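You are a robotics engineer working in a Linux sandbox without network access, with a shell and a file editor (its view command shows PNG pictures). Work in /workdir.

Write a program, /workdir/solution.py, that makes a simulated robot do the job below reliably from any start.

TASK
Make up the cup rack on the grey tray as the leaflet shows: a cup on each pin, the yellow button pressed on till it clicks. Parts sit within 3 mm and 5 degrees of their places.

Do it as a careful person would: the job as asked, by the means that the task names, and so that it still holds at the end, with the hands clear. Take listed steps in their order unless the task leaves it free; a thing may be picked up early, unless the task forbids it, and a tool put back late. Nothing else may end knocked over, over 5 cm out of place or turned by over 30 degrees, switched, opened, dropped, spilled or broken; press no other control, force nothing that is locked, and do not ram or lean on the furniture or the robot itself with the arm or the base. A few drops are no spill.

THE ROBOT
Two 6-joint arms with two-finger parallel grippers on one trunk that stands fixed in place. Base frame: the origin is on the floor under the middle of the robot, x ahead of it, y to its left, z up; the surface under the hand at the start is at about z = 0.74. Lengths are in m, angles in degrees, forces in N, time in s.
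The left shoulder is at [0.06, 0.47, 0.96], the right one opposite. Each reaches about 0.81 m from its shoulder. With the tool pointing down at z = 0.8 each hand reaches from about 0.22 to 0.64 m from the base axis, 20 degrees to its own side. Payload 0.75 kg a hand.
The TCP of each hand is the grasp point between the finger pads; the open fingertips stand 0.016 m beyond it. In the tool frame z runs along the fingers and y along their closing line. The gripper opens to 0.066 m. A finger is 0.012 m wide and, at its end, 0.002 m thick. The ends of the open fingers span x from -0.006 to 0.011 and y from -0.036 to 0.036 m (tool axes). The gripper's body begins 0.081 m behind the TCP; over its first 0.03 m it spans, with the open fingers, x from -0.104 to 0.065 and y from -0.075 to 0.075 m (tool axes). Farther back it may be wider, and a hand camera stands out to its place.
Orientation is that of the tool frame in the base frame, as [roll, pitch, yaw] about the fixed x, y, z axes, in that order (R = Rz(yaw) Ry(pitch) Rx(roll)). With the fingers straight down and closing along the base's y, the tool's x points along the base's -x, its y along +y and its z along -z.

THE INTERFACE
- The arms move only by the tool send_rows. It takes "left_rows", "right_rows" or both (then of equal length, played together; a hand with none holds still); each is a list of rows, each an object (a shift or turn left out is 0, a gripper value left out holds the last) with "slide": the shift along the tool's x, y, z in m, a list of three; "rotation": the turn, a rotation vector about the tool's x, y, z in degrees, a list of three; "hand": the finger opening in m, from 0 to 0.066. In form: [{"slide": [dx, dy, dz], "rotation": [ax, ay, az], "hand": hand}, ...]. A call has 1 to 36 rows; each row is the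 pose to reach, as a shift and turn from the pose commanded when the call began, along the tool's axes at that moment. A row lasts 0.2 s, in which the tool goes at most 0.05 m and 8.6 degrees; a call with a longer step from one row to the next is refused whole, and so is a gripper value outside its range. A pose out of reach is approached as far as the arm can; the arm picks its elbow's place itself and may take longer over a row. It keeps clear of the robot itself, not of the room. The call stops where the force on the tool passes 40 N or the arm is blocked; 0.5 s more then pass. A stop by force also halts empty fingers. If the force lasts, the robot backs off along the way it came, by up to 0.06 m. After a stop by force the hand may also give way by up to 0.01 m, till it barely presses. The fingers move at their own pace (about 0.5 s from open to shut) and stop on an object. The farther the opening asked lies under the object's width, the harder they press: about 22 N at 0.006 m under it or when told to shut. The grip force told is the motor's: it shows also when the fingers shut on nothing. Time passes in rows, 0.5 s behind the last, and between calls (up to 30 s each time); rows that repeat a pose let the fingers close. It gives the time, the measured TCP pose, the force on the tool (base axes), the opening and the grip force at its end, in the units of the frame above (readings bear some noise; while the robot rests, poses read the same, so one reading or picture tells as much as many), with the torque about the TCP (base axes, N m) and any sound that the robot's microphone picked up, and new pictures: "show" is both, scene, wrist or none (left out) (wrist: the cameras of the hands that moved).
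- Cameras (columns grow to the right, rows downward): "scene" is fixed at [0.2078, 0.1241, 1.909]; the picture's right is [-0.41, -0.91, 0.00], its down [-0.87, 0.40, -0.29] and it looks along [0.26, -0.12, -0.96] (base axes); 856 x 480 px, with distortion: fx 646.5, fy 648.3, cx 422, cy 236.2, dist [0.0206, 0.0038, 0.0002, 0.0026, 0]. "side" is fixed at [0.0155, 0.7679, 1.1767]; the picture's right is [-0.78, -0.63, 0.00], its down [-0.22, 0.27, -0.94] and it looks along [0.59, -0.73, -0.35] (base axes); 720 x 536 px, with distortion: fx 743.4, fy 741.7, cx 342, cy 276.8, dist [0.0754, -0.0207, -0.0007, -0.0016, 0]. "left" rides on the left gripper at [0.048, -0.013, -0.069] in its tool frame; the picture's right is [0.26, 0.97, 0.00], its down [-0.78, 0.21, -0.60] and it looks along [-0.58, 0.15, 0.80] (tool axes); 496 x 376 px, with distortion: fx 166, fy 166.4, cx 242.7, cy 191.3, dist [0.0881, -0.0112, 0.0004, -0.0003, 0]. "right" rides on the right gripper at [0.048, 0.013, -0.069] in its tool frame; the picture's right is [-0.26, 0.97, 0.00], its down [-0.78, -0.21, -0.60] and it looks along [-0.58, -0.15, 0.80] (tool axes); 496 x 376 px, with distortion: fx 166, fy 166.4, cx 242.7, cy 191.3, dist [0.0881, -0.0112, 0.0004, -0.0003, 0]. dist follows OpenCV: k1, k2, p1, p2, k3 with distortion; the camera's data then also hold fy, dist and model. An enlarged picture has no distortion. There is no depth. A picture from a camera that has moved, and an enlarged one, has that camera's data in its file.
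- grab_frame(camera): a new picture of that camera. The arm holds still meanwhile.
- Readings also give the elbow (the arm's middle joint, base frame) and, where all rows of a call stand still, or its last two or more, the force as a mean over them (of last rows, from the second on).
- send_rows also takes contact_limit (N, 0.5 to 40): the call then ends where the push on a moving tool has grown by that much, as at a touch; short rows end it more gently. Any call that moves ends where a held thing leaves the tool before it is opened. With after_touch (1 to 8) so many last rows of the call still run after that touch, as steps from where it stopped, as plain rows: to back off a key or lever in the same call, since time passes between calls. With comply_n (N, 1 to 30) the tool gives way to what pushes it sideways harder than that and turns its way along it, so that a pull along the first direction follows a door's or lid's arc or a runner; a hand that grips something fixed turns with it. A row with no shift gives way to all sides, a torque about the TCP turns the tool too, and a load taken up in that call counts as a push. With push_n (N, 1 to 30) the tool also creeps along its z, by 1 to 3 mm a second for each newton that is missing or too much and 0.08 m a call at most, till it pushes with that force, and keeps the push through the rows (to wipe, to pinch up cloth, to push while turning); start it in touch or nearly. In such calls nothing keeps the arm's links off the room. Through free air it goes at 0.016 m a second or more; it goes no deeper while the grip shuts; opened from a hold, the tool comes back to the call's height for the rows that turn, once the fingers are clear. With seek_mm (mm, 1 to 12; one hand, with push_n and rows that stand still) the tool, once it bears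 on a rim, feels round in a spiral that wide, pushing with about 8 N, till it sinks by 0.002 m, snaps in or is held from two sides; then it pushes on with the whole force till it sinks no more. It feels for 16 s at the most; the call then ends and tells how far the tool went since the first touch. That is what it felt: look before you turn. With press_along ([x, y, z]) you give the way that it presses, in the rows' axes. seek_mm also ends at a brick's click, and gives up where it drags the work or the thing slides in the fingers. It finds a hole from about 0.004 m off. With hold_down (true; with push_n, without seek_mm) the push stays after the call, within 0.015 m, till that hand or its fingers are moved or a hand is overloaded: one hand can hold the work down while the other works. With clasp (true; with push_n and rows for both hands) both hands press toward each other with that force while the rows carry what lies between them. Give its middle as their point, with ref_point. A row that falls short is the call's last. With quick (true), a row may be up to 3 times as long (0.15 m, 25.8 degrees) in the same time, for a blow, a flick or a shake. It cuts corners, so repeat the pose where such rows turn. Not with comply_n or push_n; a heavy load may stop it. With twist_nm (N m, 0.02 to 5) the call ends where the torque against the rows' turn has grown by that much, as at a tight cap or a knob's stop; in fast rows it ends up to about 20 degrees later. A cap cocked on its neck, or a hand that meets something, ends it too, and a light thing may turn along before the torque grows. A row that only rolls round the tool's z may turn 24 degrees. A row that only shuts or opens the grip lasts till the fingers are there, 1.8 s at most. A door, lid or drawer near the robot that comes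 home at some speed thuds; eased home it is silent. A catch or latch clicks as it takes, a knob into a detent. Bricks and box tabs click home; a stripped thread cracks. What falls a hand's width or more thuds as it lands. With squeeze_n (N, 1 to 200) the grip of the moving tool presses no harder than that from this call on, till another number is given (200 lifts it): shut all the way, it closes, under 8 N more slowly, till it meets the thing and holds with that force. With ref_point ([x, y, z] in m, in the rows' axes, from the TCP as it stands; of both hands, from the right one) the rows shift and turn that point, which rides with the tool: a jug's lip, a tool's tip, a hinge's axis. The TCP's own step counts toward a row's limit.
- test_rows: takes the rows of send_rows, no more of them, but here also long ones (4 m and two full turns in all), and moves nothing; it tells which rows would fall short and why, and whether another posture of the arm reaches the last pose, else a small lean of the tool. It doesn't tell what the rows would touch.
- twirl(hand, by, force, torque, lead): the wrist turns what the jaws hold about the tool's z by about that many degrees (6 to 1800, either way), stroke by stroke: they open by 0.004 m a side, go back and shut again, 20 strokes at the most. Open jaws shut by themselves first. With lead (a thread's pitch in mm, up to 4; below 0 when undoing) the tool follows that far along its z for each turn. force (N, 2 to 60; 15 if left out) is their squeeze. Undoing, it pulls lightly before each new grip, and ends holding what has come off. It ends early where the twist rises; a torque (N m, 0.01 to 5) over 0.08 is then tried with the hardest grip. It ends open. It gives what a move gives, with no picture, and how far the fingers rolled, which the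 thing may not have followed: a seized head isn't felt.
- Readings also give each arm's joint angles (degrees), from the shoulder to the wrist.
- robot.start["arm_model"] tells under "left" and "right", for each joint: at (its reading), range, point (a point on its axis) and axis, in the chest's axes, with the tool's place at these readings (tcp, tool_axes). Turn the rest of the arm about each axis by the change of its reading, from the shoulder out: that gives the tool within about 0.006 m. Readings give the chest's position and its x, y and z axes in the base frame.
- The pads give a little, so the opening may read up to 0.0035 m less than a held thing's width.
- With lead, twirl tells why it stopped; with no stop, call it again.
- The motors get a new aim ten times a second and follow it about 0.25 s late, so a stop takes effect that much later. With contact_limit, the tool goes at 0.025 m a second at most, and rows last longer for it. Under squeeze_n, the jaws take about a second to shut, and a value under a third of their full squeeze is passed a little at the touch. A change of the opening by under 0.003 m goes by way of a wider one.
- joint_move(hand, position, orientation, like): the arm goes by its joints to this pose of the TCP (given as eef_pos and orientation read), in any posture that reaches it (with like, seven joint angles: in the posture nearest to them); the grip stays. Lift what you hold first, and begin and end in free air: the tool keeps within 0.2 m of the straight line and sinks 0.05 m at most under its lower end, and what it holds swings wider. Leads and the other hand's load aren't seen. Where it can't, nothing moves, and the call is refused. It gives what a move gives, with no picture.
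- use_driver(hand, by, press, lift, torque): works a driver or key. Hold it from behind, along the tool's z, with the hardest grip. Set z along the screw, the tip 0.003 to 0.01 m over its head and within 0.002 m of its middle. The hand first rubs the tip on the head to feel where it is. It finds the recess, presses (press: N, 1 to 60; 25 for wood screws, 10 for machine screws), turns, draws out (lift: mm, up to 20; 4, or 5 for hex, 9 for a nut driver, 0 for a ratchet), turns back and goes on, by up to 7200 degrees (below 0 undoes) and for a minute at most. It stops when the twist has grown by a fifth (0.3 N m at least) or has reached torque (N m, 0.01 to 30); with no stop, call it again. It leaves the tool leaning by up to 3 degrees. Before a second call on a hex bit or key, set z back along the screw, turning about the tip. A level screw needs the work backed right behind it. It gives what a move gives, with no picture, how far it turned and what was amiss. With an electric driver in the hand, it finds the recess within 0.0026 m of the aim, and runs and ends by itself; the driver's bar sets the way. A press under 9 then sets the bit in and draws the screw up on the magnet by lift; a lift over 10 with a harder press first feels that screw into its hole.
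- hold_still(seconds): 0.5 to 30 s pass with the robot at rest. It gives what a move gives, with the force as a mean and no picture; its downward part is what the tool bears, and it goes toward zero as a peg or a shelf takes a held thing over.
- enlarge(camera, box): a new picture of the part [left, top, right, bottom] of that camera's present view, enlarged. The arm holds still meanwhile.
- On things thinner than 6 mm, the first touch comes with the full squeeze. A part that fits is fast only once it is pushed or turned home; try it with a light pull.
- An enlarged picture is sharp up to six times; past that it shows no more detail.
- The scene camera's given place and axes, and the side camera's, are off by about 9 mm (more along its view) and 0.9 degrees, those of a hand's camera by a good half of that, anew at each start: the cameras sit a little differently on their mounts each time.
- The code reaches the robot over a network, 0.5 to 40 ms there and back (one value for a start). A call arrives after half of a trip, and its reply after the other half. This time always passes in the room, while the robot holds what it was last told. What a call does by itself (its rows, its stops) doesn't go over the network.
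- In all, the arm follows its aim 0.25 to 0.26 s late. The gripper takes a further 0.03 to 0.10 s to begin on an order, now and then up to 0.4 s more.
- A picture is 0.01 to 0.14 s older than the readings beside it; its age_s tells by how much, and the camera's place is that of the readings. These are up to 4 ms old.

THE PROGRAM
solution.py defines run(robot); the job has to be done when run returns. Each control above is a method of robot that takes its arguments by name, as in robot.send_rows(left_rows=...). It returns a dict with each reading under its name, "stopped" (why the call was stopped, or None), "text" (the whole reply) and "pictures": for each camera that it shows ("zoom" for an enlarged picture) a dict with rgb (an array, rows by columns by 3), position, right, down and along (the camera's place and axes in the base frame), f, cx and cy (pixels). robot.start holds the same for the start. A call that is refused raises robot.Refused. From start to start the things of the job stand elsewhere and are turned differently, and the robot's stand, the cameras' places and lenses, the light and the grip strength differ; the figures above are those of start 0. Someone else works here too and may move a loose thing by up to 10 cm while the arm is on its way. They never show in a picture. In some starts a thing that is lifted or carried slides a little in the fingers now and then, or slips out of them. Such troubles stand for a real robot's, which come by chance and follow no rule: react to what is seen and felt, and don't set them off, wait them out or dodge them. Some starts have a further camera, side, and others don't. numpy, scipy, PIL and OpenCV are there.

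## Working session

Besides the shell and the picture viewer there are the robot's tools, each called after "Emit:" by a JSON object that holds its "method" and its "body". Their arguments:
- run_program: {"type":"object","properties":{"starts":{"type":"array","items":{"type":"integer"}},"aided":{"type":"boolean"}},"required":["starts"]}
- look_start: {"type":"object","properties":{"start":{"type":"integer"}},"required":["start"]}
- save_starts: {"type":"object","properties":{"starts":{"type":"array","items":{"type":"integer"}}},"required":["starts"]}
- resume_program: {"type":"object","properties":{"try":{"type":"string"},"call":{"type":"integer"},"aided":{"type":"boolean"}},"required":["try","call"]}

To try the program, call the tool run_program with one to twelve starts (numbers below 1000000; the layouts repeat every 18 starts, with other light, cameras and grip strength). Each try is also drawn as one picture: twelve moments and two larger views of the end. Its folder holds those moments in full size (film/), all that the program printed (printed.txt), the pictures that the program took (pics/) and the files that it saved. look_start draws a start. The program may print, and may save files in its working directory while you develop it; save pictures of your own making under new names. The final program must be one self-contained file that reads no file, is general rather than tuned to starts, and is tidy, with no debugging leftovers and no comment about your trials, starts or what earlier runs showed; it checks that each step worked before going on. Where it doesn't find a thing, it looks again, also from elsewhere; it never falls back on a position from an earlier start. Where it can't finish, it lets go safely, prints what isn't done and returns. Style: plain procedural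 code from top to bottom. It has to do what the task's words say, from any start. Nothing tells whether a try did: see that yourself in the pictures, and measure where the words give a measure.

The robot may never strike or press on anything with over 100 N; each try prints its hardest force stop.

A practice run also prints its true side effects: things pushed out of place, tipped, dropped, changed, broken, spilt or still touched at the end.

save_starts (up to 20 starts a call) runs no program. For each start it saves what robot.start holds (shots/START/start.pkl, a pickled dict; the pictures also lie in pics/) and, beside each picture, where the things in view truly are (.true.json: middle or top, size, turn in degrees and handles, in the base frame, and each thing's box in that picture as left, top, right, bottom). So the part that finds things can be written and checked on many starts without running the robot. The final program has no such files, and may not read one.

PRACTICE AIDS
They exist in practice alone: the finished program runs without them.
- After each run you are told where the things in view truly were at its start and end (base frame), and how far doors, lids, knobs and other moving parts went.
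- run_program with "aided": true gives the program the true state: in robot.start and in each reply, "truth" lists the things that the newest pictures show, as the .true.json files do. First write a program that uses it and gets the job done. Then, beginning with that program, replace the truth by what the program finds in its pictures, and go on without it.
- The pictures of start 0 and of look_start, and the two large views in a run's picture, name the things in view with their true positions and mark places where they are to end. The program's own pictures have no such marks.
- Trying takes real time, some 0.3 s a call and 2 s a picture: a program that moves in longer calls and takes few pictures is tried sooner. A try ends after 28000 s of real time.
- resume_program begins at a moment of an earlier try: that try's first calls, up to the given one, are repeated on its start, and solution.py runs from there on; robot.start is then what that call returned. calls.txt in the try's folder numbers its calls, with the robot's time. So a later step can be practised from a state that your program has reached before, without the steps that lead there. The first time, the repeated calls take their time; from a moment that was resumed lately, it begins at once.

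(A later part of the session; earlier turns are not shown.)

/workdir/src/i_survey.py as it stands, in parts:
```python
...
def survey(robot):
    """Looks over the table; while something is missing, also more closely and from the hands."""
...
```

Emit:
{"method": "run_program", "body": {"starts": [35,36,40,41,42,44,45,50]}}

```text
start 35: the program ran to its end; ended at 1646 s after 819 calls; force stops 0; side effects: none; picture: runs/026_start35/film.png
truly, at the start (base frame, m): rack bar middle [0.695, 0.19, 0.749], turned -85.0 degrees; mandrel pin middle [0.469, -0.093, 0.824], turned -87.0 degrees; trimmed cup middle [0.639, 0.517, 0.784], turned 20.0 degrees; mandrel pin middle [0.529, -0.09, 0.824], turned -87.0 degrees; trimmed cup middle [0.521, 0.525, 0.784], turned 48.0 degrees; mandrel pin middle [0.589, -0.088, 0.824], turned -87.0 degrees; trimmed cup middle [0.373, 0.131, 0.784], turned 52.0 degrees; mandrel pin middle [0.502, -0.152, 0.824], turned -87.0 degrees; trimmed cup middle [0.278, 0.284, 0.784], turned -21.0 degrees; mandrel pin middle [0.562, -0.149, 0.824], turned -87.0 degrees; trimmed cup middle [0.641, 0.427, 0.784], turned -13.0 degrees; lot button middle [0.523, -0.278, 0.748], turned 7.0 degrees; mould base middle [0.538, -0.68, 0.805], turned -90.0 degrees; riser block middle [0.498, -0.855, 0.762], turned -90.0 degrees; grey set-up tray middle [0.538, 0.16, 0.761], turned -90.0 degrees; core plate middle [0.493, -0.43, 0.749], turned -90.0 degrees
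truly, at the end (base frame, m): rack bar middle [0.538, 0.16, 0.769], turned -90.0 degrees; mandrel pin middle [0.483, -0.12, 0.827], turned -99.0 degrees; trimmed cup middle [0.639, 0.517, 0.784], turned 20.0 degrees; mandrel pin middle [0.538, 0.3, 0.832], turned -136.0 degrees; trimmed cup middle [0.521, 0.525, 0.784], turned 48.0 degrees; mandrel pin middle [0.538, 0.16, 0.832], turned -24.0 degrees; trimmed cup middle [0.373, 0.131, 0.784], turned 52.0 degrees; mandrel pin middle [0.504, -0.155, 0.825], turned -88.0 degrees; trimmed cup middle [0.278, 0.284, 0.784], turned -21.0 degrees; mandrel pin middle [0.538, 0.23, 0.832], turned -25.0 degrees; trimmed cup middle [0.641, 0.427, 0.784], turned -13.0 degrees; lot button middle [0.492, 0.265, 0.766], turned 89.0 degrees
Not done: 2 x pin not in place.
Not done: 5 x cup not in place.

start 36: the program ran to its end; ended at 1803 s after 1030 calls; force stops 1, the hardest at 40 N; side effects: none; picture: runs/026_start36/film.png
truly, at the start (base frame, m): rack bar middle [0.618, 0.089, 0.749], turned -88.0 degrees; mandrel pin middle [0.433, -0.244, 0.824], turned -80.0 degrees; trimmed cup middle [0.619, 0.333, 0.784], turned -4.0 degrees; mandrel pin middle [0.492, -0.233, 0.824], turned -80.0 degrees; trimmed cup middle [0.392, 0.236, 0.784], turned -3.0 degrees; mandrel pin middle [0.551, -0.222, 0.824], turned -80.0 degrees; trimmed cup middle [0.505, 0.319, 0.784], turned 114.0 degrees; mandrel pin middle [0.473, -0.297, 0.824], turned -80.0 degrees; trimmed cup middle [0.401, 0.347, 0.784], turned 14.0 degrees; mandrel pin middle [0.532, -0.287, 0.824], turned -80.0 degrees; trimmed cup middle [0.57, 0.406, 0.784], turned 164.0 degrees; lot button middle [0.628, -0.202, 0.748], turned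 -2.0 degrees; grey set-up tray middle [0.488, 0.01, 0.761], turned -90.0 degrees; pin block middle [0.497, -0.262, 0.755], turned -80.0 degrees
truly, at the end (base frame, m): rack bar middle [0.497, 0.009, 0.769], turned -91.0 degrees; mandrel pin middle [0.591, -0.068, 0.764], turned -44.0 degrees; trimmed cup middle [0.501, 0.149, 0.863], turned 4.0 degrees; mandrel pin middle [0.583, 0.02, 0.764], turned 46.0 degrees; trimmed cup middle [0.393, 0.236, 0.784], turned -3.0 degrees; mandrel pin middle [0.493, -0.131, 0.832], turned -158.0 degrees; trimmed cup middle [0.605, 0.042, 0.761], turned 122.0 degrees; mandrel pin middle [0.5, 0.15, 0.832], turned 8.0 degrees; trimmed cup middle [0.401, 0.347, 0.784], turned 14.0 degrees; mandrel pin middle [0.408, 0.068, 0.759], turned -64.0 degrees; trimmed cup middle [0.616, -0.049, 0.761], turned -51.0 degrees; lot button middle [0.453, 0.116, 0.766], turned 4.0 degrees; brown mailer right front ear middle [0.376, 0.925, 0.741], turned to -0.0 degrees (shut 90.0, open 0.0); brown mailer right inner wall middle [0.464, 0.843, 0.741], turned to 0.0 degrees (shut 90.0, open 0.0)
truly, parts that move: brown mailer right front ear turns from 90 (shut) to 0 (open) degrees: -0 at the start, -0 to -0 on the way, -0 at the end; brown mailer right inner wall turns from 90 (shut) to 0 (open) degrees: 0 at the start, 0 to 0 on the way, 0 at the end; brown mailer right wall top turns from 90 (shut) to 0 (open) degrees: 0 at the start, 0 to 0 on the way, 0 at the end
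Not done: 3 x pin not in place.
Not done: 4 x cup not in place.

start 40: the program ran to its end; ended at 779 s after 566 calls; force stops 0; side effects: none; picture: runs/026_start40/film.png
truly, at the start (base frame, m): rack bar middle [0.305, 0.052, 0.749], turned 103.0 degrees; mandrel pin middle [0.51, -0.319, 0.824], turned -74.0 degrees; trimmed cup middle [0.685, 0.372, 0.784], turned -50.0 degrees; mandrel pin middle [0.567, -0.303, 0.824], turned -74.0 degrees; trimmed cup middle [0.438, 0.199, 0.784], turned 63.0 degrees; mandrel pin middle [0.625, -0.286, 0.824], turned -74.0 degrees; trimmed cup middle [0.588, 0.365, 0.784], turned 115.0 degrees; mandrel pin middle [0.555, -0.369, 0.824], turned -74.0 degrees; trimmed cup middle [0.405, 0.351, 0.784], turned 168.0 degrees; mandrel pin middle [0.613, -0.352, 0.824], turned -74.0 degrees; trimmed cup middle [0.545, 0.263, 0.784], turned -152.0 degrees; lot button middle [0.331, -0.301, 0.748], turned 87.0 degrees; core plate middle [0.443, -0.63, 0.749], turned -90.0 degrees; grey set-up tray middle [0.488, -0.04, 0.761], turned -90.0 degrees; mould base middle [0.488, -0.88, 0.805], turned -90.0 degrees; stripper plate middle [0.538, -0.63, 0.745], turned -90.0 degrees
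truly, at the end (base frame, m): rack bar middle [0.488, -0.04, 0.769], turned 90.0 degrees; mandrel pin middle [0.488, -0.179, 0.832], turned -58.0 degrees; trimmed cup middle [0.487, 0.031, 0.863], turned -97.0 degrees; mandrel pin middle [0.488, -0.04, 0.832], turned -34.0 degrees; trimmed cup middle [0.487, 0.102, 0.863], turned 58.0 degrees; mandrel pin middle [0.488, 0.031, 0.832], turned -23.0 degrees; trimmed cup middle [0.487, -0.179, 0.863], turned 42.0 degrees; mandrel pin middle [0.488, -0.11, 0.832], turned -63.0 degrees; trimmed cup middle [0.488, -0.041, 0.863], turned -150.0 degrees; mandrel pin middle [0.488, 0.101, 0.832], turned -54.0 degrees; trimmed cup middle [0.489, -0.108, 0.863], turned -128.0 degrees; lot button middle [0.442, 0.065, 0.766], turned 180.0 degrees; brown mailer right front ear middle [0.376, 0.875, 0.741], turned to -0.0 degrees (shut 90.0, open 0.0)
truly, parts that move: brown mailer right front ear turns from 90 (shut) to 0 (open) degrees: -0 at the start, -0 to -0 on the way, -0 at the end; brown mailer right inner wall turns from 90 (shut) to 0 (open) degrees: 0 at the start, 0 to 0 on the way, 0 at the end; brown mailer front wall turns from 90 (shut) to 0 (open) degrees: 0 at the start, 0 to 0 on the way, 0 at the end

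start 41: the program ran to its end; ended at 891 s after 677 calls; force stops 0; side effects: none; picture: runs/026_start41/film.png
truly, at the start (base frame, m): rack bar middle [0.625, 0.072, 0.749], turned -92.0 degrees; mandrel pin middle [0.507, -0.229, 0.824], turned -121.0 degrees; trimmed cup middle [0.664, 0.358, 0.784], turned -37.0 degrees; mandrel pin middle [0.558, -0.261, 0.824], turned -121.0 degrees; trimmed cup middle [0.58, 0.426, 0.784], turned -80.0 degrees; mandrel pin middle [0.609, -0.292, 0.824], turned -121.0 degrees; trimmed cup middle [0.451, 0.327, 0.784], turned -86.0 degrees; mandrel pin middle [0.501, -0.296, 0.824], turned -121.0 degrees; trimmed cup middle [0.527, 0.329, 0.784], turned -174.0 degrees; mandrel pin middle [0.552, -0.328, 0.824], turned -121.0 degrees; trimmed cup middle [0.307, 0.366, 0.784], turned 175.0 degrees; lot button middle [0.383, -0.172, 0.748], turned -121.0 degrees; mould base middle [0.488, -0.83, 0.805], turned -90.0 degrees; core plate middle [0.443, -0.58, 0.749], turned -90.0 degrees; grey set-up tray middle [0.488, 0.01, 0.761], turned -90.0 degrees; stripper plate middle [0.538, -0.58, 0.745], turned -90.0 degrees
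truly, at the end (base frame, m): rack bar middle [0.487, 0.011, 0.769], turned -90.0 degrees; mandrel pin middle [0.487, 0.081, 0.832], turned -73.0 degrees; trimmed cup middle [0.485, 0.081, 0.863], turned -90.0 degrees; mandrel pin middle [0.487, -0.059, 0.832], turned -80.0 degrees; trimmed cup middle [0.485, 0.151, 0.863], turned -112.0 degrees; mandrel pin middle [0.487, 0.011, 0.832], turned -81.0 degrees; trimmed cup middle [0.486, -0.058, 0.863], turned -46.0 degrees; mandrel pin middle [0.487, 0.151, 0.832], turned -88.0 degrees; trimmed cup middle [0.487, -0.13, 0.863], turned 130.0 degrees; mandrel pin middle [0.487, -0.129, 0.832], turned -101.0 degrees; trimmed cup middle [0.486, 0.01, 0.863], turned -143.0 degrees; lot button middle [0.442, 0.115, 0.766], turned -50.0 degrees; brown mailer right front ear middle [0.376, 0.925, 0.741], turned to -0.0 degrees (shut 90.0, open 0.0)
truly, parts that move: brown mailer right front ear turns from 90 (shut) to 0 (open) degrees: -0 at the start, -0 to -0 on the way, -0 at the end; brown mailer right inner wall turns from 90 (shut) to 0 (open) degrees: 0 at the start, 0 to 0 on the way, 0 at the end

start 42: the program ran to its end; ended at 776 s after 544 calls; force stops 0; side effects: none; picture: runs/026_start42/film.png
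truly, at the start (base frame, m): rack bar middle [0.668, -0.135, 0.749], turned -96.0 degrees; mandrel pin middle [0.533, -0.407, 0.824], turned -62.0 degrees; trimmed cup middle [0.365, -0.056, 0.784], turned 116.0 degrees; mandrel pin middle [0.586, -0.379, 0.824], turned -62.0 degrees; trimmed cup middle [0.46, 0.304, 0.784], turned -116.0 degrees; mandrel pin middle [0.639, -0.351, 0.824], turned -62.0 degrees; trimmed cup middle [0.474, 0.202, 0.784], turned -106.0 degrees; mandrel pin middle [0.587, -0.446, 0.824], turned -62.0 degrees; trimmed cup middle [0.561, 0.235, 0.784], turned -85.0 degrees; mandrel pin middle [0.64, -0.418, 0.824], turned -62.0 degrees; trimmed cup middle [0.343, 0.07, 0.784], turned 67.0 degrees; lot button middle [0.439, -0.327, 0.748], turned 140.0 degrees; pin block middle [0.6, -0.405, 0.755], turned -62.0 degrees; grey set-up tray middle [0.538, -0.09, 0.761], turned -90.0 degrees; core plate middle [0.493, -0.68, 0.749], turned -90.0 degrees
truly, at the end (base frame, m): rack bar middle [0.538, -0.091, 0.769], turned -90.0 degrees; mandrel pin middle [0.538, -0.231, 0.832], turned -45.0 degrees; trimmed cup middle [0.538, -0.163, 0.863], turned 124.0 degrees; mandrel pin middle [0.538, -0.091, 0.832], turned -15.0 degrees; trimmed cup middle [0.537, -0.021, 0.863], turned 139.0 degrees; mandrel pin middle [0.538, 0.049, 0.832], turned -6.0 degrees; trimmed cup middle [0.538, -0.092, 0.863], turned -131.0 degrees; mandrel pin middle [0.538, -0.161, 0.832], turned -52.0 degrees; trimmed cup middle [0.538, 0.05, 0.863], turned -99.0 degrees; mandrel pin middle [0.538, -0.021, 0.832], turned -63.0 degrees; trimmed cup middle [0.538, -0.232, 0.863], turned 31.0 degrees; lot button middle [0.492, 0.015, 0.766], turned -169.0 degrees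; brown mailer right front ear middle [0.426, 0.825, 0.741], turned to -0.0 degrees (shut 90.0, open 0.0)
truly, parts that move: brown mailer right front ear turns from 90 (shut) to 0 (open) degrees: -0 at the start, -0 to -0 on the way, -0 at the end

start 44: the program ran to its end; ended at 1568 s after 881 calls; force stops 0; side effects: none; picture: runs/026_start44/film.png
truly, at the start (base frame, m): rack bar middle [0.641, 0.253, 0.749], turned 90.0 degrees; mandrel pin middle [0.395, -0.239, 0.824], turned -95.0 degrees; trimmed cup middle [0.495, 0.379, 0.784], turned -179.0 degrees; mandrel pin middle [0.455, -0.244, 0.824], turned -95.0 degrees; trimmed cup middle [0.426, 0.369, 0.784], turned -106.0 degrees; mandrel pin middle [0.515, -0.249, 0.824], turned -95.0 degrees; trimmed cup middle [0.318, -0.026, 0.784], turned 116.0 degrees; mandrel pin middle [0.42, -0.301, 0.824], turned -95.0 degrees; trimmed cup middle [0.631, 0.02, 0.784], turned -136.0 degrees; mandrel pin middle [0.48, -0.306, 0.824], turned -95.0 degrees; trimmed cup middle [0.339, 0.29, 0.784], turned -125.0 degrees; lot button middle [0.674, -0.172, 0.748], turned 61.0 degrees; pin block middle [0.453, -0.274, 0.755], turned -95.0 degrees; grey set-up tray middle [0.488, 0.01, 0.761], turned -90.0 degrees
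truly, at the end (base frame, m): rack bar middle [0.496, -0.015, 0.769], turned 90.0 degrees; mandrel pin middle [0.395, -0.106, 0.764], turned 68.0 degrees; trimmed cup middle [0.533, 0.048, 0.867], turned -67.0 degrees; mandrel pin middle [0.521, 0.05, 0.84], turned 169.0 degrees; trimmed cup middle [0.618, 0.02, 0.762], turned -72.0 degrees; mandrel pin middle [0.588, 0.01, 0.764], turned -63.0 degrees; trimmed cup middle [0.629, 0.121, 0.762], turned 77.0 degrees; mandrel pin middle [0.6, 0.132, 0.764], turned -118.0 degrees; trimmed cup middle [0.369, -0.088, 0.761], turned -127.0 degrees; mandrel pin middle [0.497, -0.085, 0.832], turned 50.0 degrees; trimmed cup middle [0.498, -0.084, 0.863], turned 123.0 degrees; lot button middle [0.45, 0.091, 0.766], turned 74.0 degrees; brown mailer right front ear middle [0.376, 0.925, 0.741], turned to -0.0 degrees (shut 90.0, open 0.0)
truly, parts that move: brown mailer right front ear turns from 90 (shut) to 0 (open) degrees: -0 at the start, -0 to -0 on the way, -0 at the end; brown mailer right inner wall turns from 90 (shut) to 0 (open) degrees: 0 at the start, 0 to 0 on the way, 0 at the end; brown mailer right wall top turns from 90 (shut) to 0 (open) degrees: 0 at the start, 0 to 0 on the way, 0 at the end
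Not done: 5 x pin not in place.
Not done: 5 x cup not in place.

start 45: the program crashed; ended at 766 s after 536 calls; force stops 0; side effects: mk cup3 is still touched; picture: runs/026_start45/film.png
truly, at the start (base frame, m): rack bar middle [0.621, 0.071, 0.749], turned 81.0 degrees; mandrel pin middle [0.508, -0.231, 0.824], turned -105.0 degrees; trimmed cup middle [0.436, 0.307, 0.784], turned 68.0 degrees; mandrel pin middle [0.566, -0.247, 0.824], turned -105.0 degrees; trimmed cup middle [0.513, 0.438, 0.784], turned 160.0 degrees; mandrel pin middle [0.624, -0.263, 0.824], turned -105.0 degrees; trimmed cup middle [0.529, 0.296, 0.784], turned -45.0 degrees; mandrel pin middle [0.521, -0.297, 0.824], turned -105.0 degrees; trimmed cup middle [0.557, 0.369, 0.784], turned 85.0 degrees; mandrel pin middle [0.579, -0.313, 0.824], turned -105.0 degrees; trimmed cup middle [0.357, 0.187, 0.784], turned -167.0 degrees; lot button middle [0.599, -0.39, 0.748], turned -109.0 degrees; grey set-up tray middle [0.488, 0.01, 0.761], turned -90.0 degrees; mould base middle [0.488, -0.83, 0.805], turned -90.0 degrees; core plate middle [0.443, -0.58, 0.749], turned -90.0 degrees; stripper plate middle [0.538, -0.58, 0.745], turned -90.0 degrees
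truly, at the end (base frame, m): rack bar middle [0.489, 0.01, 0.769], turned 90.0 degrees; mandrel pin middle [0.488, -0.13, 0.832], turned -95.0 degrees; trimmed cup middle [0.487, 0.08, 0.863], turned 29.0 degrees; mandrel pin middle [0.488, 0.08, 0.832], turned -53.0 degrees; trimmed cup middle [0.488, 0.15, 0.863], turned 130.0 degrees; mandrel pin middle [0.488, 0.009, 0.832], turned -65.0 degrees; trimmed cup middle [0.529, 0.296, 0.784], turned -45.0 degrees; mandrel pin middle [0.488, 0.15, 0.832], turned -67.0 degrees; trimmed cup middle [0.492, -0.052, 0.976], turned 118.0 degrees; mandrel pin middle [0.488, -0.061, 0.832], turned -60.0 degrees; trimmed cup middle [0.488, -0.131, 0.863], turned 152.0 degrees; lot button middle [0.442, 0.115, 0.766], turned -141.0 degrees; grey set-up tray middle [0.488, 0.01, 0.761], turned -90.0 degrees; leaflet middle [0.787, -0.019, 0.873], turned -90.0 degrees; pin block middle [0.558, -0.276, 0.755], turned -105.0 degrees
truly, parts that move: brown mailer right inner wall turns from 90 (shut) to 0 (open) degrees: 0 at the start, 0 to 0 on the way, 0 at the end; brown mailer right wall top turns from 90 (shut) to 0 (open) degrees: 0 at the start, 0 to 0 on the way, 0 at the end; brown mailer right outer wall turns from 90 (shut) to 0 (open) degrees: -0 at the start, -0 to -0 on the way, -0 at the end; brown mailer right front ear turns from 90 (shut) to 0 (open) degrees: -0 at the start, -0 to -0 on the way, -0 at the end
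Traceback (most recent call last):
  File "solution.py", line 1800, in run
    try: _run(_Robot(robot))
         ~~~~^^^^^^^^^^^^^^^
  File "solution.py", line 1717, in run
    worked = mount_bar(robot) if kind == "bar" else try_plan(robot, plan_next(kind))
                                                    ~~~~~~~~^^^^^^^^^^^^^^^^^^^^^^^^
  File "solution.py", line 1774, in w
    r=f(*a,**k)
  File "solution.py", line 1688, in try_plan
    if move_part(robot, plan, plan["seat"]):
       ~~~~~~~~~^^^^^^^^^^^^^^^^^^^^^^^^^^^
  File "solution.py", line 1406, in move_part
    done = put(robot, plan, seat, plan["turn"]) and (name != "button" or not seat[0] or press(robot, hand, seat))
           ~~~^^^^^^^^^^^^^^^^^^^^^^^^^^^^^^^^^
  File "solution.py", line 1381, in put
    return lower(robot, hand, seat, yaw)
  File "solution.py", line 1774, in w
    r=f(*a,**k)
  File "solution.py", line 1323, in lower
    if not centre(robot, hand, seat, yaw):
           ~~~~~~^^^^^^^^^^^^^^^^^^^^^^^^
  File "solution.py", line 1774, in w
    r=f(*a,**k)
  File "solution.py", line 1310, in centre
    if not holding(hand, kind) or not look_over(robot, hand, seat):
                                      ~~~~~~~~~^^^^^^^^^^^^^^^^^^^
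  File "solution.py", line 1300, in look_over
    matches = sight(hand, views, bearers[-1] if bearers else None, slack((1.5, 1.5, 0), (0, 0, 0.5)))
  File "solution.py", line 863, in sight
    matches, left = locate(views, list(slacks), free, *((0.85, 4, 16000) if wide else (0.7, 2, 3000)), stray)
                    ~~~~~~^^^^^^^^^^^^^^^^^^^^^^^^^^^^^^^^^^^^^^^^^^^^^^^^^^^^^^^^^^^^^^^^^^^^^^^^^^^^^^^^^^^
  File "solution.py", line 1747, in locate
    m,left=_loc(views,names,free,*a,**k); _S[-1]+=({n:BODIES[n]['pose'] for n in free},)
           ~~~~^^^^^^^^^^^^^^^^^^^^^^^^^
  File "solution.py", line 573, in locate
    results += seek(stray, strays, {**results[0]["poses"], stray: anchors[stray]})
                                                                  ~~~~~~~^^^^^^^
KeyError: 'tray'

start 50: the program ran to its end; ended at 893 s after 648 calls; force stops 0; side effects: none; picture: runs/026_start50/film.png
truly, at the start (base frame, m): rack bar middle [0.638, 0.184, 0.749], turned -88.0 degrees; mandrel pin middle [0.443, -0.229, 0.824], turned -64.0 degrees; trimmed cup middle [0.28, 0.25, 0.784], turned -146.0 degrees; mandrel pin middle [0.497, -0.203, 0.824], turned -64.0 degrees; trimmed cup middle [0.358, 0.402, 0.784], turned 67.0 degrees; mandrel pin middle [0.55, -0.176, 0.824], turned -64.0 degrees; trimmed cup middle [0.373, 0.296, 0.784], turned -47.0 degrees; mandrel pin middle [0.496, -0.27, 0.824], turned -64.0 degrees; trimmed cup middle [0.505, 0.534, 0.784], turned 101.0 degrees; mandrel pin middle [0.55, -0.243, 0.824], turned -64.0 degrees; trimmed cup middle [0.723, 0.355, 0.784], turned 9.0 degrees; lot button middle [0.624, -0.017, 0.748], turned 83.0 degrees; mould base middle [0.488, -0.73, 0.805], turned -90.0 degrees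; riser block middle [0.448, -0.905, 0.762], turned -90.0 degrees; grey set-up tray middle [0.488, 0.11, 0.761], turned -90.0 degrees; ejector plate middle [0.613, -0.73, 0.775], turned -90.0 degrees
truly, at the end (base frame, m): rack bar middle [0.487, 0.11, 0.769], turned -90.0 degrees; mandrel pin middle [0.487, 0.25, 0.832], turned -36.0 degrees; trimmed cup middle [0.487, 0.179, 0.863], turned -158.0 degrees; mandrel pin middle [0.487, 0.04, 0.832], turned -49.0 degrees; trimmed cup middle [0.485, 0.11, 0.863], turned 79.0 degrees; mandrel pin middle [0.487, -0.03, 0.832], turned -54.0 degrees; trimmed cup middle [0.487, -0.028, 0.863], turned -9.0 degrees; mandrel pin middle [0.487, 0.18, 0.832], turned -3.0 degrees; trimmed cup middle [0.486, 0.25, 0.863], turned 67.0 degrees; mandrel pin middle [0.487, 0.11, 0.832], turned -68.0 degrees; trimmed cup middle [0.487, 0.041, 0.863], turned -58.0 degrees; lot button middle [0.442, 0.215, 0.766], turned -149.0 degrees
truly, parts that move: brown mailer right inner wall turns from 90 (shut) to 0 (open) degrees: 0 at the start, 0 to 0 on the way, 0 at the end
```

```bash
cd /workdir; head -30 dev/mon.log; cat > dev/sum.sh <<'EOF'
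#!/bin/sh
# one line per step
grep "try_plan\|<< lower\|<< approach F\|travel (F\|centre F\|slide_bar\|LOST \['\|<< press" /workdir/runs/$1/trace.txt | sed -E 's/== survey.*LOST/LOST/; s/array//; s/np.True_/True/; s/cost=//; s/hand=//; s/name=//; s/height=/h/; s/lean=/l/; s/ turn=[-0-9.]+//; s/  +/ /g' | awk '/>> /{printf "\n%s %s ",$1,$2} {sub(/^\[[0-9]+ c[0-9]+ [0-9]+s\] (<<|>>)? ?(try_plan )?/,""); printf "%s | ", $0}' | cut -c1-${2:-260}; echo
EOF
chmod +x dev/sum.sh; dev/sum.sh 026_start36 | head -40
```

```text
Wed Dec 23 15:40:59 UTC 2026
               total        used        free      shared  buff/cache   available
Mem:            3984        1654        2067          13         490        2329
%CPU   RSS CMD
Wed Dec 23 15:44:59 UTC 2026
               total        used        free      shared  buff/cache   available
Mem:            3984        1679        1893          13         643        2304
%CPU   RSS CMD
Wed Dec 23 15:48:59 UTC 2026
               total        used        free      shared  buff/cache   available
Mem:            3984        1688        1832          13         699        2296
%CPU   RSS CMD

[6 c14 slide_bar 10.1 left bar h10 | slide_bar (True, ([-23.2, -19.7, 0. , 0. , -0. , -7.4])) | 
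[10 c33 9.1 left bar h10 l28 seat tray [ 0. 0. 20.] | lower (True, ([ 0.7, -0.7, 0.8, -0. , -0.7])) | (True, 'bar') | 
[35 c92 13.2 right button h10 l12 seat None [350. -40. 740.] | lower (True, ([ 0.5, 1.4, 1.7, -0.4, 0. ])) | (True, 'button') | 
[46 c130 1.7 left button h10 l20 seat tray [-46.2 105. 18. ] | approach False | (False, 'button') | 
[49 c144 3.4 left button h10 l12 seat tray [-46.2 105. 18. ] | lower (True, ([ 1.4, -0. , 1. , 0.1, -0.3])) | press (True, ['snap']) | (True, 'button') | 
[60 c183 0.1 right pin 3 h100 l20 seat bar [ 0. -140. 1.] | lower (True, ([ 0.4, 0.6, -1.5, -0.3, -0.3])) | (True, 'pin 3') | 
[71 c223 5.1 right pin 5 h100 l20 seat bar [0. 0. 1.] | lower (True, ([ 0.7, 0.7, -0. , 1.5, -2.4])) | (True, 'pin 5') | 
[82 c263 0.0 left pin 5 h100 l20 seat bar [ 0. 140. 1.] | lower (True, ([ 0.3, -0.3, -1.2, -0.4, -0.5])) | (True, 'pin 5') | 
[99 c315 0.4 right pin 2 h100 l20 seat bar [ 0. -70. 1.] | lower (True, ([-0.1, 0.5, -1.4, -0.3, -0. ])) | (True, 'pin 2') | 
[114 c370 1.3 right pin 4 h100 l33 seat bar [ 0. 70. 1.] | lower (True, ([ 0.5, 0.7, -0.7, 0.5, -1. ])) | (True, 'pin 4') | 
[129 c416 0.4 right pin 1 h100 l20 seat bar [0. 0. 1.] | lower (True, ([-0. , 0.2, -0.3, -0.3, 0.1])) | (True, 'pin 1') | 
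[140 c457 5.1 left cup 2 h76 l20 seat None [350. -40. 740.] | lower (True, ([ 2.8, -1. , -1.3, -0.2, -0.2])) | (True, 'cup 2') | 
[151 c498 0.1 right cup 2 h76 l20 seat pin 3 [ 0. 0. 58.] | lower (True, ([-0.6, 1. , -1.4, -0.9, 0.6])) | (True, 'cup 2') | 
[162 c537 0.1 left cup 3 h76 l20 seat pin 5 [ 0. 0. 58.] | lower (True, ([ 1.8, 0.3, -1.5, 0.3, 0.7])) | (True, 'cup 3') | 
[173 c583 2.7 left cup 5 h76 l33 seat pin 2 [ 0. 0. 58.] | centre False | centre False | lower (False, ([ -2.3, 0.5, 137.8, -0.7, -0.5])) | lower (True, ([ 1.9, 2.1, -2.9, 0.3, -0.5])) | (False, 'cup 5') | 
[201 c650 3.2 left cup 1 h76 l37 seat pin 2 [ 0. 0. 58.] | lower (True, ([ 3.1, -0.1, -0.7, 0.8, 0.1])) | (True, 'cup 1') | LOST ['cup 2', 'pin 3', 'cup 3'] | 
[219 c717 1.9 right pin 1 h100 l33 seat bar [ 0. -140. 1.] | approach False | (False, 'pin 1') | LOST ['pin 2', 'cup 2', 'pin 3', 'cup 3', 'pin 4'] | 
[228 c752 1.2 right pin 1 h100 l20 seat bar [ 0. -140. 1.] | lower (True, ([ 0.2, 0.4, -1.3, -0.1, 0.2])) | (True, 'pin 1') | LOST ['pin 2', 'cup 2', 'pin 3', 'cup 3', 'pin 4'] | 
[245 c812 inf | (False, None) | LOST ['pin 2', 'cup 2', 'pin 3', 'cup 3', 'pin 4'] | 
[252 c843 inf | (False, None) | LOST ['pin 2', 'cup 2', 'pin 3', 'cup 3', 'pin 4'] | 
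[259 c874 inf | (False, None) | LOST ['pin 2', 'cup 2', 'pin 3', 'cup 3', 'pin 4'] | 
[266 c905 inf | (False, None) | LOST ['pin 2', 'cup 2', 'pin 3', 'cup 3', 'pin 4'] | 
[273 c936 inf | (False, None) | LOST ['pin 2', 'cup 2', 'pin 3', 'cup 3', 'pin 4'] | 
[280 c967 inf | (False, None) | LOST ['pin 2', 'cup 2', 'pin 3', 'cup 3', 'pin 4'] | 
[287 c998 inf | (False, None) | LOST ['pin 2', 'cup 2', 'pin 3', 'cup 3', 'pin 4'] | 
```

```bash
cd /workdir && dev/sum.sh 026_start44 | head -30;  dev/sum.sh 026_start35 | head -24
```

```text
LOST ['cup 5'] | 
[6 c14 slide_bar 7.3 left bar h10 | slide_bar (True, ([ 15.1, -17.7, 0. , -0. , 0. , 8. ])) | 
[10 c32 6.6 left bar h10 l28 seat tray [ 0. 0. 20.] | lower (True, ([-0. , -0.3, -0. , -0.1, 0.1])) | (True, 'bar') | 
[21 c69 5.6 right button h10 l37 seat tray [-46.2 105. 18. ] | lower (True, ([1.9, 1.1, 1.3, 0.2, 0. ])) | press (True, ['snap']) | (True, 'button') | 
[32 c109 4.8 left cup 4 h76 l41 seat None [350. 80. 740.] | lower (True, ([ 1.2, -1. , -0.8, -0.3, -0.2])) | (True, 'cup 4') | 
[43 c145 5.2 right pin 5 h100 l20 seat bar [0. 0. 1.] | lower (True, ([-0.2, 0.1, -0.9, -0.2, 0.3])) | (True, 'pin 5') | 
[58 c198 0.0 left pin 5 h100 l20 seat bar [ 0. 140. 1.] | lower (True, ([ 0.4, -0.3, -1.2, -0.4, -0.4])) | (True, 'pin 5') | 
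[69 c243 0.0 right pin 3 h100 l20 seat bar [ 0. -140. 1.] | lower (True, ([ 0.2, 0.5, -1.2, 0.5, -0.1])) | (True, 'pin 3') | 
[80 c280 1.6 right pin 2 h100 l33 seat bar [ 0. 70. 1.] | lower (True, ([ 0.1, 0.2, -0.6, 0.5, -0.3])) | (True, 'pin 2') | 
[103 c351 0.4 right pin 4 h100 l20 seat bar [ 0. -70. 1.] | lower (True, ([ 0.1, 0.6, -0.9, 0.9, -1.2])) | (True, 'pin 4') | 
[114 c392 0.4 right pin 1 h100 l20 seat bar [0. 0. 1.] | lower (True, ([ 0. , -0. , -0.8, -0.1, 0.1])) | (True, 'pin 1') | 
[125 c434 0.1 left cup 2 h76 l20 seat pin 5 [ 0. 0. 58.] | lower (True, ([-1.5, -0.4, -1.6, 0.1, 0.3])) | (True, 'cup 2') | 
[136 c469 0.1 right cup 4 h76 l20 seat pin 3 [ 0. 0. 58.] | lower (True, ([-0.9, -0.7, -1.2, -0. , -0. ])) | (True, 'cup 4') | 
[147 c507 0.5 left cup 1 h76 l20 seat pin 2 [ 0. 0. 58.] | lower (True, ([-0.7, 0.8, -1.3, 0.2, 0.2])) | (True, 'cup 1') | 
[158 c549 3.0 left cup 5 h76 l37 seat pin 4 [ 0. 0. 58.] | lower (True, ([ 0.4, 0.5, -0.1, 0.1, -0.2])) | (True, 'cup 5') | 
[169 c589 1.5 left cup 3 h76 l27 seat pin 1 [ 0. 0. 58.] | lower (True, ([-0.3, -1. , -0.9, -0.4, 0.7])) | (True, 'cup 3') | LOST ['cup 1', 'pin 2', 'cup 2', 'pin 3', 'cup 3', 'cup 4', 'cup 5'] | 
[191 c655 0.0 right pin 4 h100 l20 seat bar [ 0. -140. 1.] | approach False | (False, 'pin 4') | LOST ['pin 1', 'cup 1', 'pin 2', 'cup 2', 'pin 3', 'cup 3', 'pin 4', 'cup 4', 'pin 5', 'cup 5'] | 
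[200 c690 inf | (False, None) | LOST ['pin 1', 'cup 1', 'pin 2', 'cup 2', 'pin 3', 'cup 3', 'pin 4', 'cup 4', 'pin 5', 'cup 5'] | 
[207 c721 inf | (False, None) | LOST ['pin 1', 'cup 1', 'pin 2', 'cup 2', 'pin 3', 'cup 3', 'pin 4', 'cup 4', 'pin 5', 'cup 5'] | 
[214 c752 0.0 right cup 1 h76 l20 seat None [350. 0. 740.] | approach False | (False, 'cup 1') | LOST ['pin 1', 'cup 1', 'pin 2', 'cup 2', 'pin 3', 'cup 3', 'pin 4', 'cup 4', 'pin 5', 'cup 5'] | 
[223 c787 inf | (False, None) | LOST ['pin 1', 'cup 1', 'pin 2', 'cup 2', 'pin 3', 'cup 3', 'pin 4', 'cup 4', 'pin 5', 'cup 5'] | 
[230 c818 inf | (False, None) | LOST ['pin 1', 'cup 1', 'pin 2', 'cup 2', 'pin 3', 'cup 3', 'pin 4', 'cup 4', 'pin 5', 'cup 5'] | 
[237 c849 inf | (False, None) | LOST ['pin 1', 'cup 1', 'pin 2', 'cup 2', 'pin 3', 'cup 3', 'pin 4', 'cup 4', 'pin 5', 'cup 5'] | 


[6 c14 slide_bar 12.5 left bar h10 | slide_bar (True, ([ 6.9, -6.5, 0. , -0. , 0. , 6.2])) | 
[10 c33 slide_bar 11.4 left bar h10 | slide_bar (True, ([-1.6, -7.8, 0. , -0. , -0. , 6.6])) | 
[14 c52 9.5 left bar h10 l28 seat tray [ 0. 0. 20.] | lower (True, ([ 0.5, -0.4, -0. , -0.1, -0.3])) | (True, 'bar') | 
[25 c85 6.8 right button h10 l20 seat None [350. -40. 740.] | lower (True, ([ 1.6, 1.6, 0.8, -0. , -0.3])) | (True, 'button') | 
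[36 c119 1.5 left button h10 l20 seat tray [-46.2 105. 18. ] | lower (True, ([ 1.9, -0.3, 1. , 0.1, -0. ])) | press (True, ['snap']) | (True, 'button') | 
[47 c158 1.2 left pin 3 h100 l33 seat bar [ 0. 140. 1.] | travel (False, 'left') | (False, 'pin 3') | LOST ['pin 3'] | 
[57 c205 6.3 left pin 2 h100 l47 seat bar [ 0. 140. 1.] | lower (True, ([ 0.2, -0.4, -1. , 0.5, -0.4])) | (True, 'pin 2') | LOST ['pin 3'] | 
[74 c270 6.4 right pin 5 h100 l33 seat bar [ 0. -140. 1.] | approach False | (False, 'pin 5') | LOST ['pin 3'] | 
[82 c304 7.1 right pin 4 h112 l33 seat bar [ 0. -140. 1.] | lower (True, ([ 0.2, -0.1, -1. , -0.2, -0.1])) | (True, 'pin 4') | LOST ['pin 3'] | 
[100 c369 0.6 left pin 4 h100 l27 seat bar [ 0. 70. 1.] | lower (True, ([ 0.6, 0.3, -0.7, -0.4, -0.5])) | (True, 'pin 4') | LOST ['pin 3'] | 
[122 c447 6.5 right pin 1 h100 l33 seat bar [ 0. -140. 1.] | lower (True, ([ 0. , 0. , -0.9, 0. , 0.2])) | (True, 'pin 1') | LOST ['pin 3'] | 
[140 c510 0.6 left pin 1 h100 l27 seat bar [0. 0. 1.] | lower (True, ([ 1.2, 0.3, -0.8, -0.6, -0.7])) | (True, 'pin 1') | LOST ['pin 3'] | 
[157 c575 6.5 right pin 5 h100 l44 seat bar [ 0. -70. 1.] | approach False | (False, 'pin 5') | LOST ['pin 3'] | 
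[165 c610 8.1 right pin 5 h100 l47 seat bar [ 0. -70. 1.] | approach False | (False, 'pin 5') | LOST ['pin 3'] | 
[173 c645 10.4 right pin 5 h100 l51 seat bar [ 0. -70. 1.] | approach False | (False, 'pin 5') | LOST ['pin 3'] | 
[181 c680 11.5 right pin 5 h100 l44 seat bar [ 0. -70. 1.] | approach False | (False, 'pin 5') | LOST ['pin 3'] | 
[189 c715 12.8 right pin 5 h100 l37 seat bar [ 0. -140. 1.] | approach False | (False, 'pin 5') | LOST ['pin 3'] | 
[197 c749 14.1 right pin 5 h100 l47 seat bar [ 0. -70. 1.] | approach False | (False, 'pin 5') | LOST ['pin 3'] | 
[205 c784 15.2 right pin 5 h88 l27 seat bar [ 0. -140. 1.] | approach False | (False, 'pin 5') | LOST ['pin 3'] | 
```

```bash
cd /workdir && ls && ls src dev && wc -l src/*.py && cat src/j_job.py
```

```text
__pycache__
dev
pics
runs
shots
solution.py
src
start0
dev:
a.log
a.png
b.log
b.png
ba.py
build.py
but.log
cup.log
dbg.py
explib.py
harness.py
mon.log
mont.py
o1.txt
o2.txt
ov.py
plot.py
prof.py
pv.py
solution_017.py
sum.sh
sv.py
t1.py
t10.py
t11.py
t12.py
t13.py
t14.py
t15.py
t16.py
t17.py
t18.py
t19.py
t2.pkl
t2.py
t20.py
t21.py
t3.py
t4.py
t5.py
t6.py
t7.py
t8.py
t9.py
w0.pkl
watch.py
x1.py
x2.py
x3.py
x4.py
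xlib.py
z0.pkl

src:
a_geometry.py
b_shapes.py
c_fit.py
d_arms.py
e_look.py
g_plan.py
h_handle.py
i_survey.py
j_job.py
   85 src/a_geometry.py
  165 src/b_shapes.py
  328 src/c_fit.py
  221 src/d_arms.py
   77 src/e_look.py
  273 src/g_plan.py
  267 src/h_handle.py
  195 src/i_survey.py
  111 src/j_job.py
 1722 total


# ---------------------------------------------------------------- the job

def empty_seats(kind):
    return [seat for seat in seats(kind) if not sitter(seat)]


def table_spots(name):
    """Free places on the table, between the two arms, as seats."""
    spots = np.array([(x, y, TABLE) for x in np.arange(0.27, 0.48, 0.04) for y in np.arange(-0.2, 0.21, 0.04)])
    room = gap(spots[:, None] + 0.03 * UP * (1, 0, 0) + np.array([0.015, 0.06])[:, None] * UP, [name], 0.06)
    order = np.argsort(length(spots - (0.35, 0, TABLE)) - 5 * room)
    return [(None, pose(spot)) for spot in spots[order[room[order] > 0.04]]]


def plan_to(name, seat, origin=None):
    rise = depth_of(BODIES[name]["kind"], seat) + 20 * MM
    return dict(plan_round(name, seat_pose(seat)[:3, 3], rise, origin=origin), seat=seat)


def plan_clearing():
    """A move to a free place for a cup that would be hard to get at behind the full rack, if there is one."""
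    add_body("full rack", "full rack", pose(), "tray")
    cups = [name for name in named("cup") if not lost(name) and not BODIES[name]["parent"]]
    hard = [name for name in cups if plan_to(name, (None, where(name)))["cost"] > 8 and SETBACKS[name] < 2]
    del BODIES["full rack"]
    plans = [plan_to(name, spot) for name in hard for spot in table_spots(name)[:3]]
    return min(plans + [{"cost": np.inf}], key=itemgetter("cost"))


def plan_next(kind):
    """The move that fills the outermost empty seat; where no hand reaches both ends, the first half of it."""
    order = seats(kind)
    if kind == "pin" and not any(map(sitter, order)):
        best = plan_clearing()
        if "hand" in best:
            SETBACKS[best["name"]] += 1
            return best
    first = next(number for number, seat in enumerate(order) if not sitter(seat))
    goal, later = order[first], order[first + 1:]
    loose = [name for name in named(kind) if not lost(name) and name not in map(sitter, order)]
    passing = [sitter(seat) for seat in later if kind == "pin" and sitter(seat)]
    best = {"cost": np.inf}
    for name in loose + passing:
        best = min(best, plan_to(name, goal), key=itemgetter("cost"))
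    if best["cost"] < RELAY_COST + 2 or not loose:
        return best
    relays = [seat for seat in later[::-1] if not sitter(seat)][:2] if kind == "pin" else table_spots(loose[0])[:4]
    for relay in relays:
        onward = plan_to(loose[0], goal, seat_pose(relay)[:3, 3])["cost"] + RELAY_COST
        for name in loose:
            if onward < best["cost"]:
                plan = plan_to(name, relay)
                best = min(best, dict(plan, cost=plan["cost"] + onward), key=itemgetter("cost"))
    return best


def mount_bar(robot):
    """Sets the bar into the cradles; where it lies too far off to be lifted, it is first drawn nearer."""
    seat = seats("bar")[0]
    if (where("bar")[:3, 1] @ where("tray")[:3, 1]) < 0:
        attach("bar", None, where("bar") @ pose(axes=turn("z", 180)))
    plan = plan_bar(where("bar"), seat_pose(seat))
    if plan["cost"] > 6 and SETBACKS["slides"] < 3:
        slide = plan_slide(seat_pose(seat), plan["cost"] - 1.5)
        if "end" in slide:
            SETBACKS["slides"] += 1
            return slide_bar(robot, slide)
    return try_plan(robot, dict(plan, seat=seat))


def try_plan(robot, plan):
    """Carries a plan out; one that fails is dearer the next time."""
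    if "hand" not in plan:
        return False
    if move_part(robot, plan, plan["seat"]):
        return True
    SETBACKS.update([(plan["name"], plan["hand"]), (plan["name"], plan["hand"], plan["lean"])])
    return False


def undone():
    """The kinds of part that are not all in their places, in the leaflet's order."""
    return [kind for kind in PARTS if sum(bool(sitter(seat)) for seat in seats(kind)) < len(named(kind))]


RELAY_COST = 5


def run(robot):
    set_up_arms(robot)
    set_up_things(robot)
    look_from_above(robot)
    for hand in HANDS:
        any(look_with_hand(robot, hand, swing) for swing in (-42, -20, -60, 0))
    failures = 0
    for _ in range(60):
        survey(robot)
        if not undone() or failures > 6:
            break
        kind = undone()[0]
        if lost("tray") or kind == "bar" and lost("bar"):
            worked = False
        else:
            worked = mount_bar(robot) if kind == "bar" else try_plan(robot, plan_next(kind))
        failures = 0 if worked else failures + 1
    for hand in HANDS:
        park(robot, hand)
    for kind in undone():
        print(f"Not done: {len(named(kind)) - sum(bool(sitter(seat)) for seat in seats(kind))} x {kind} not in place.")
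```

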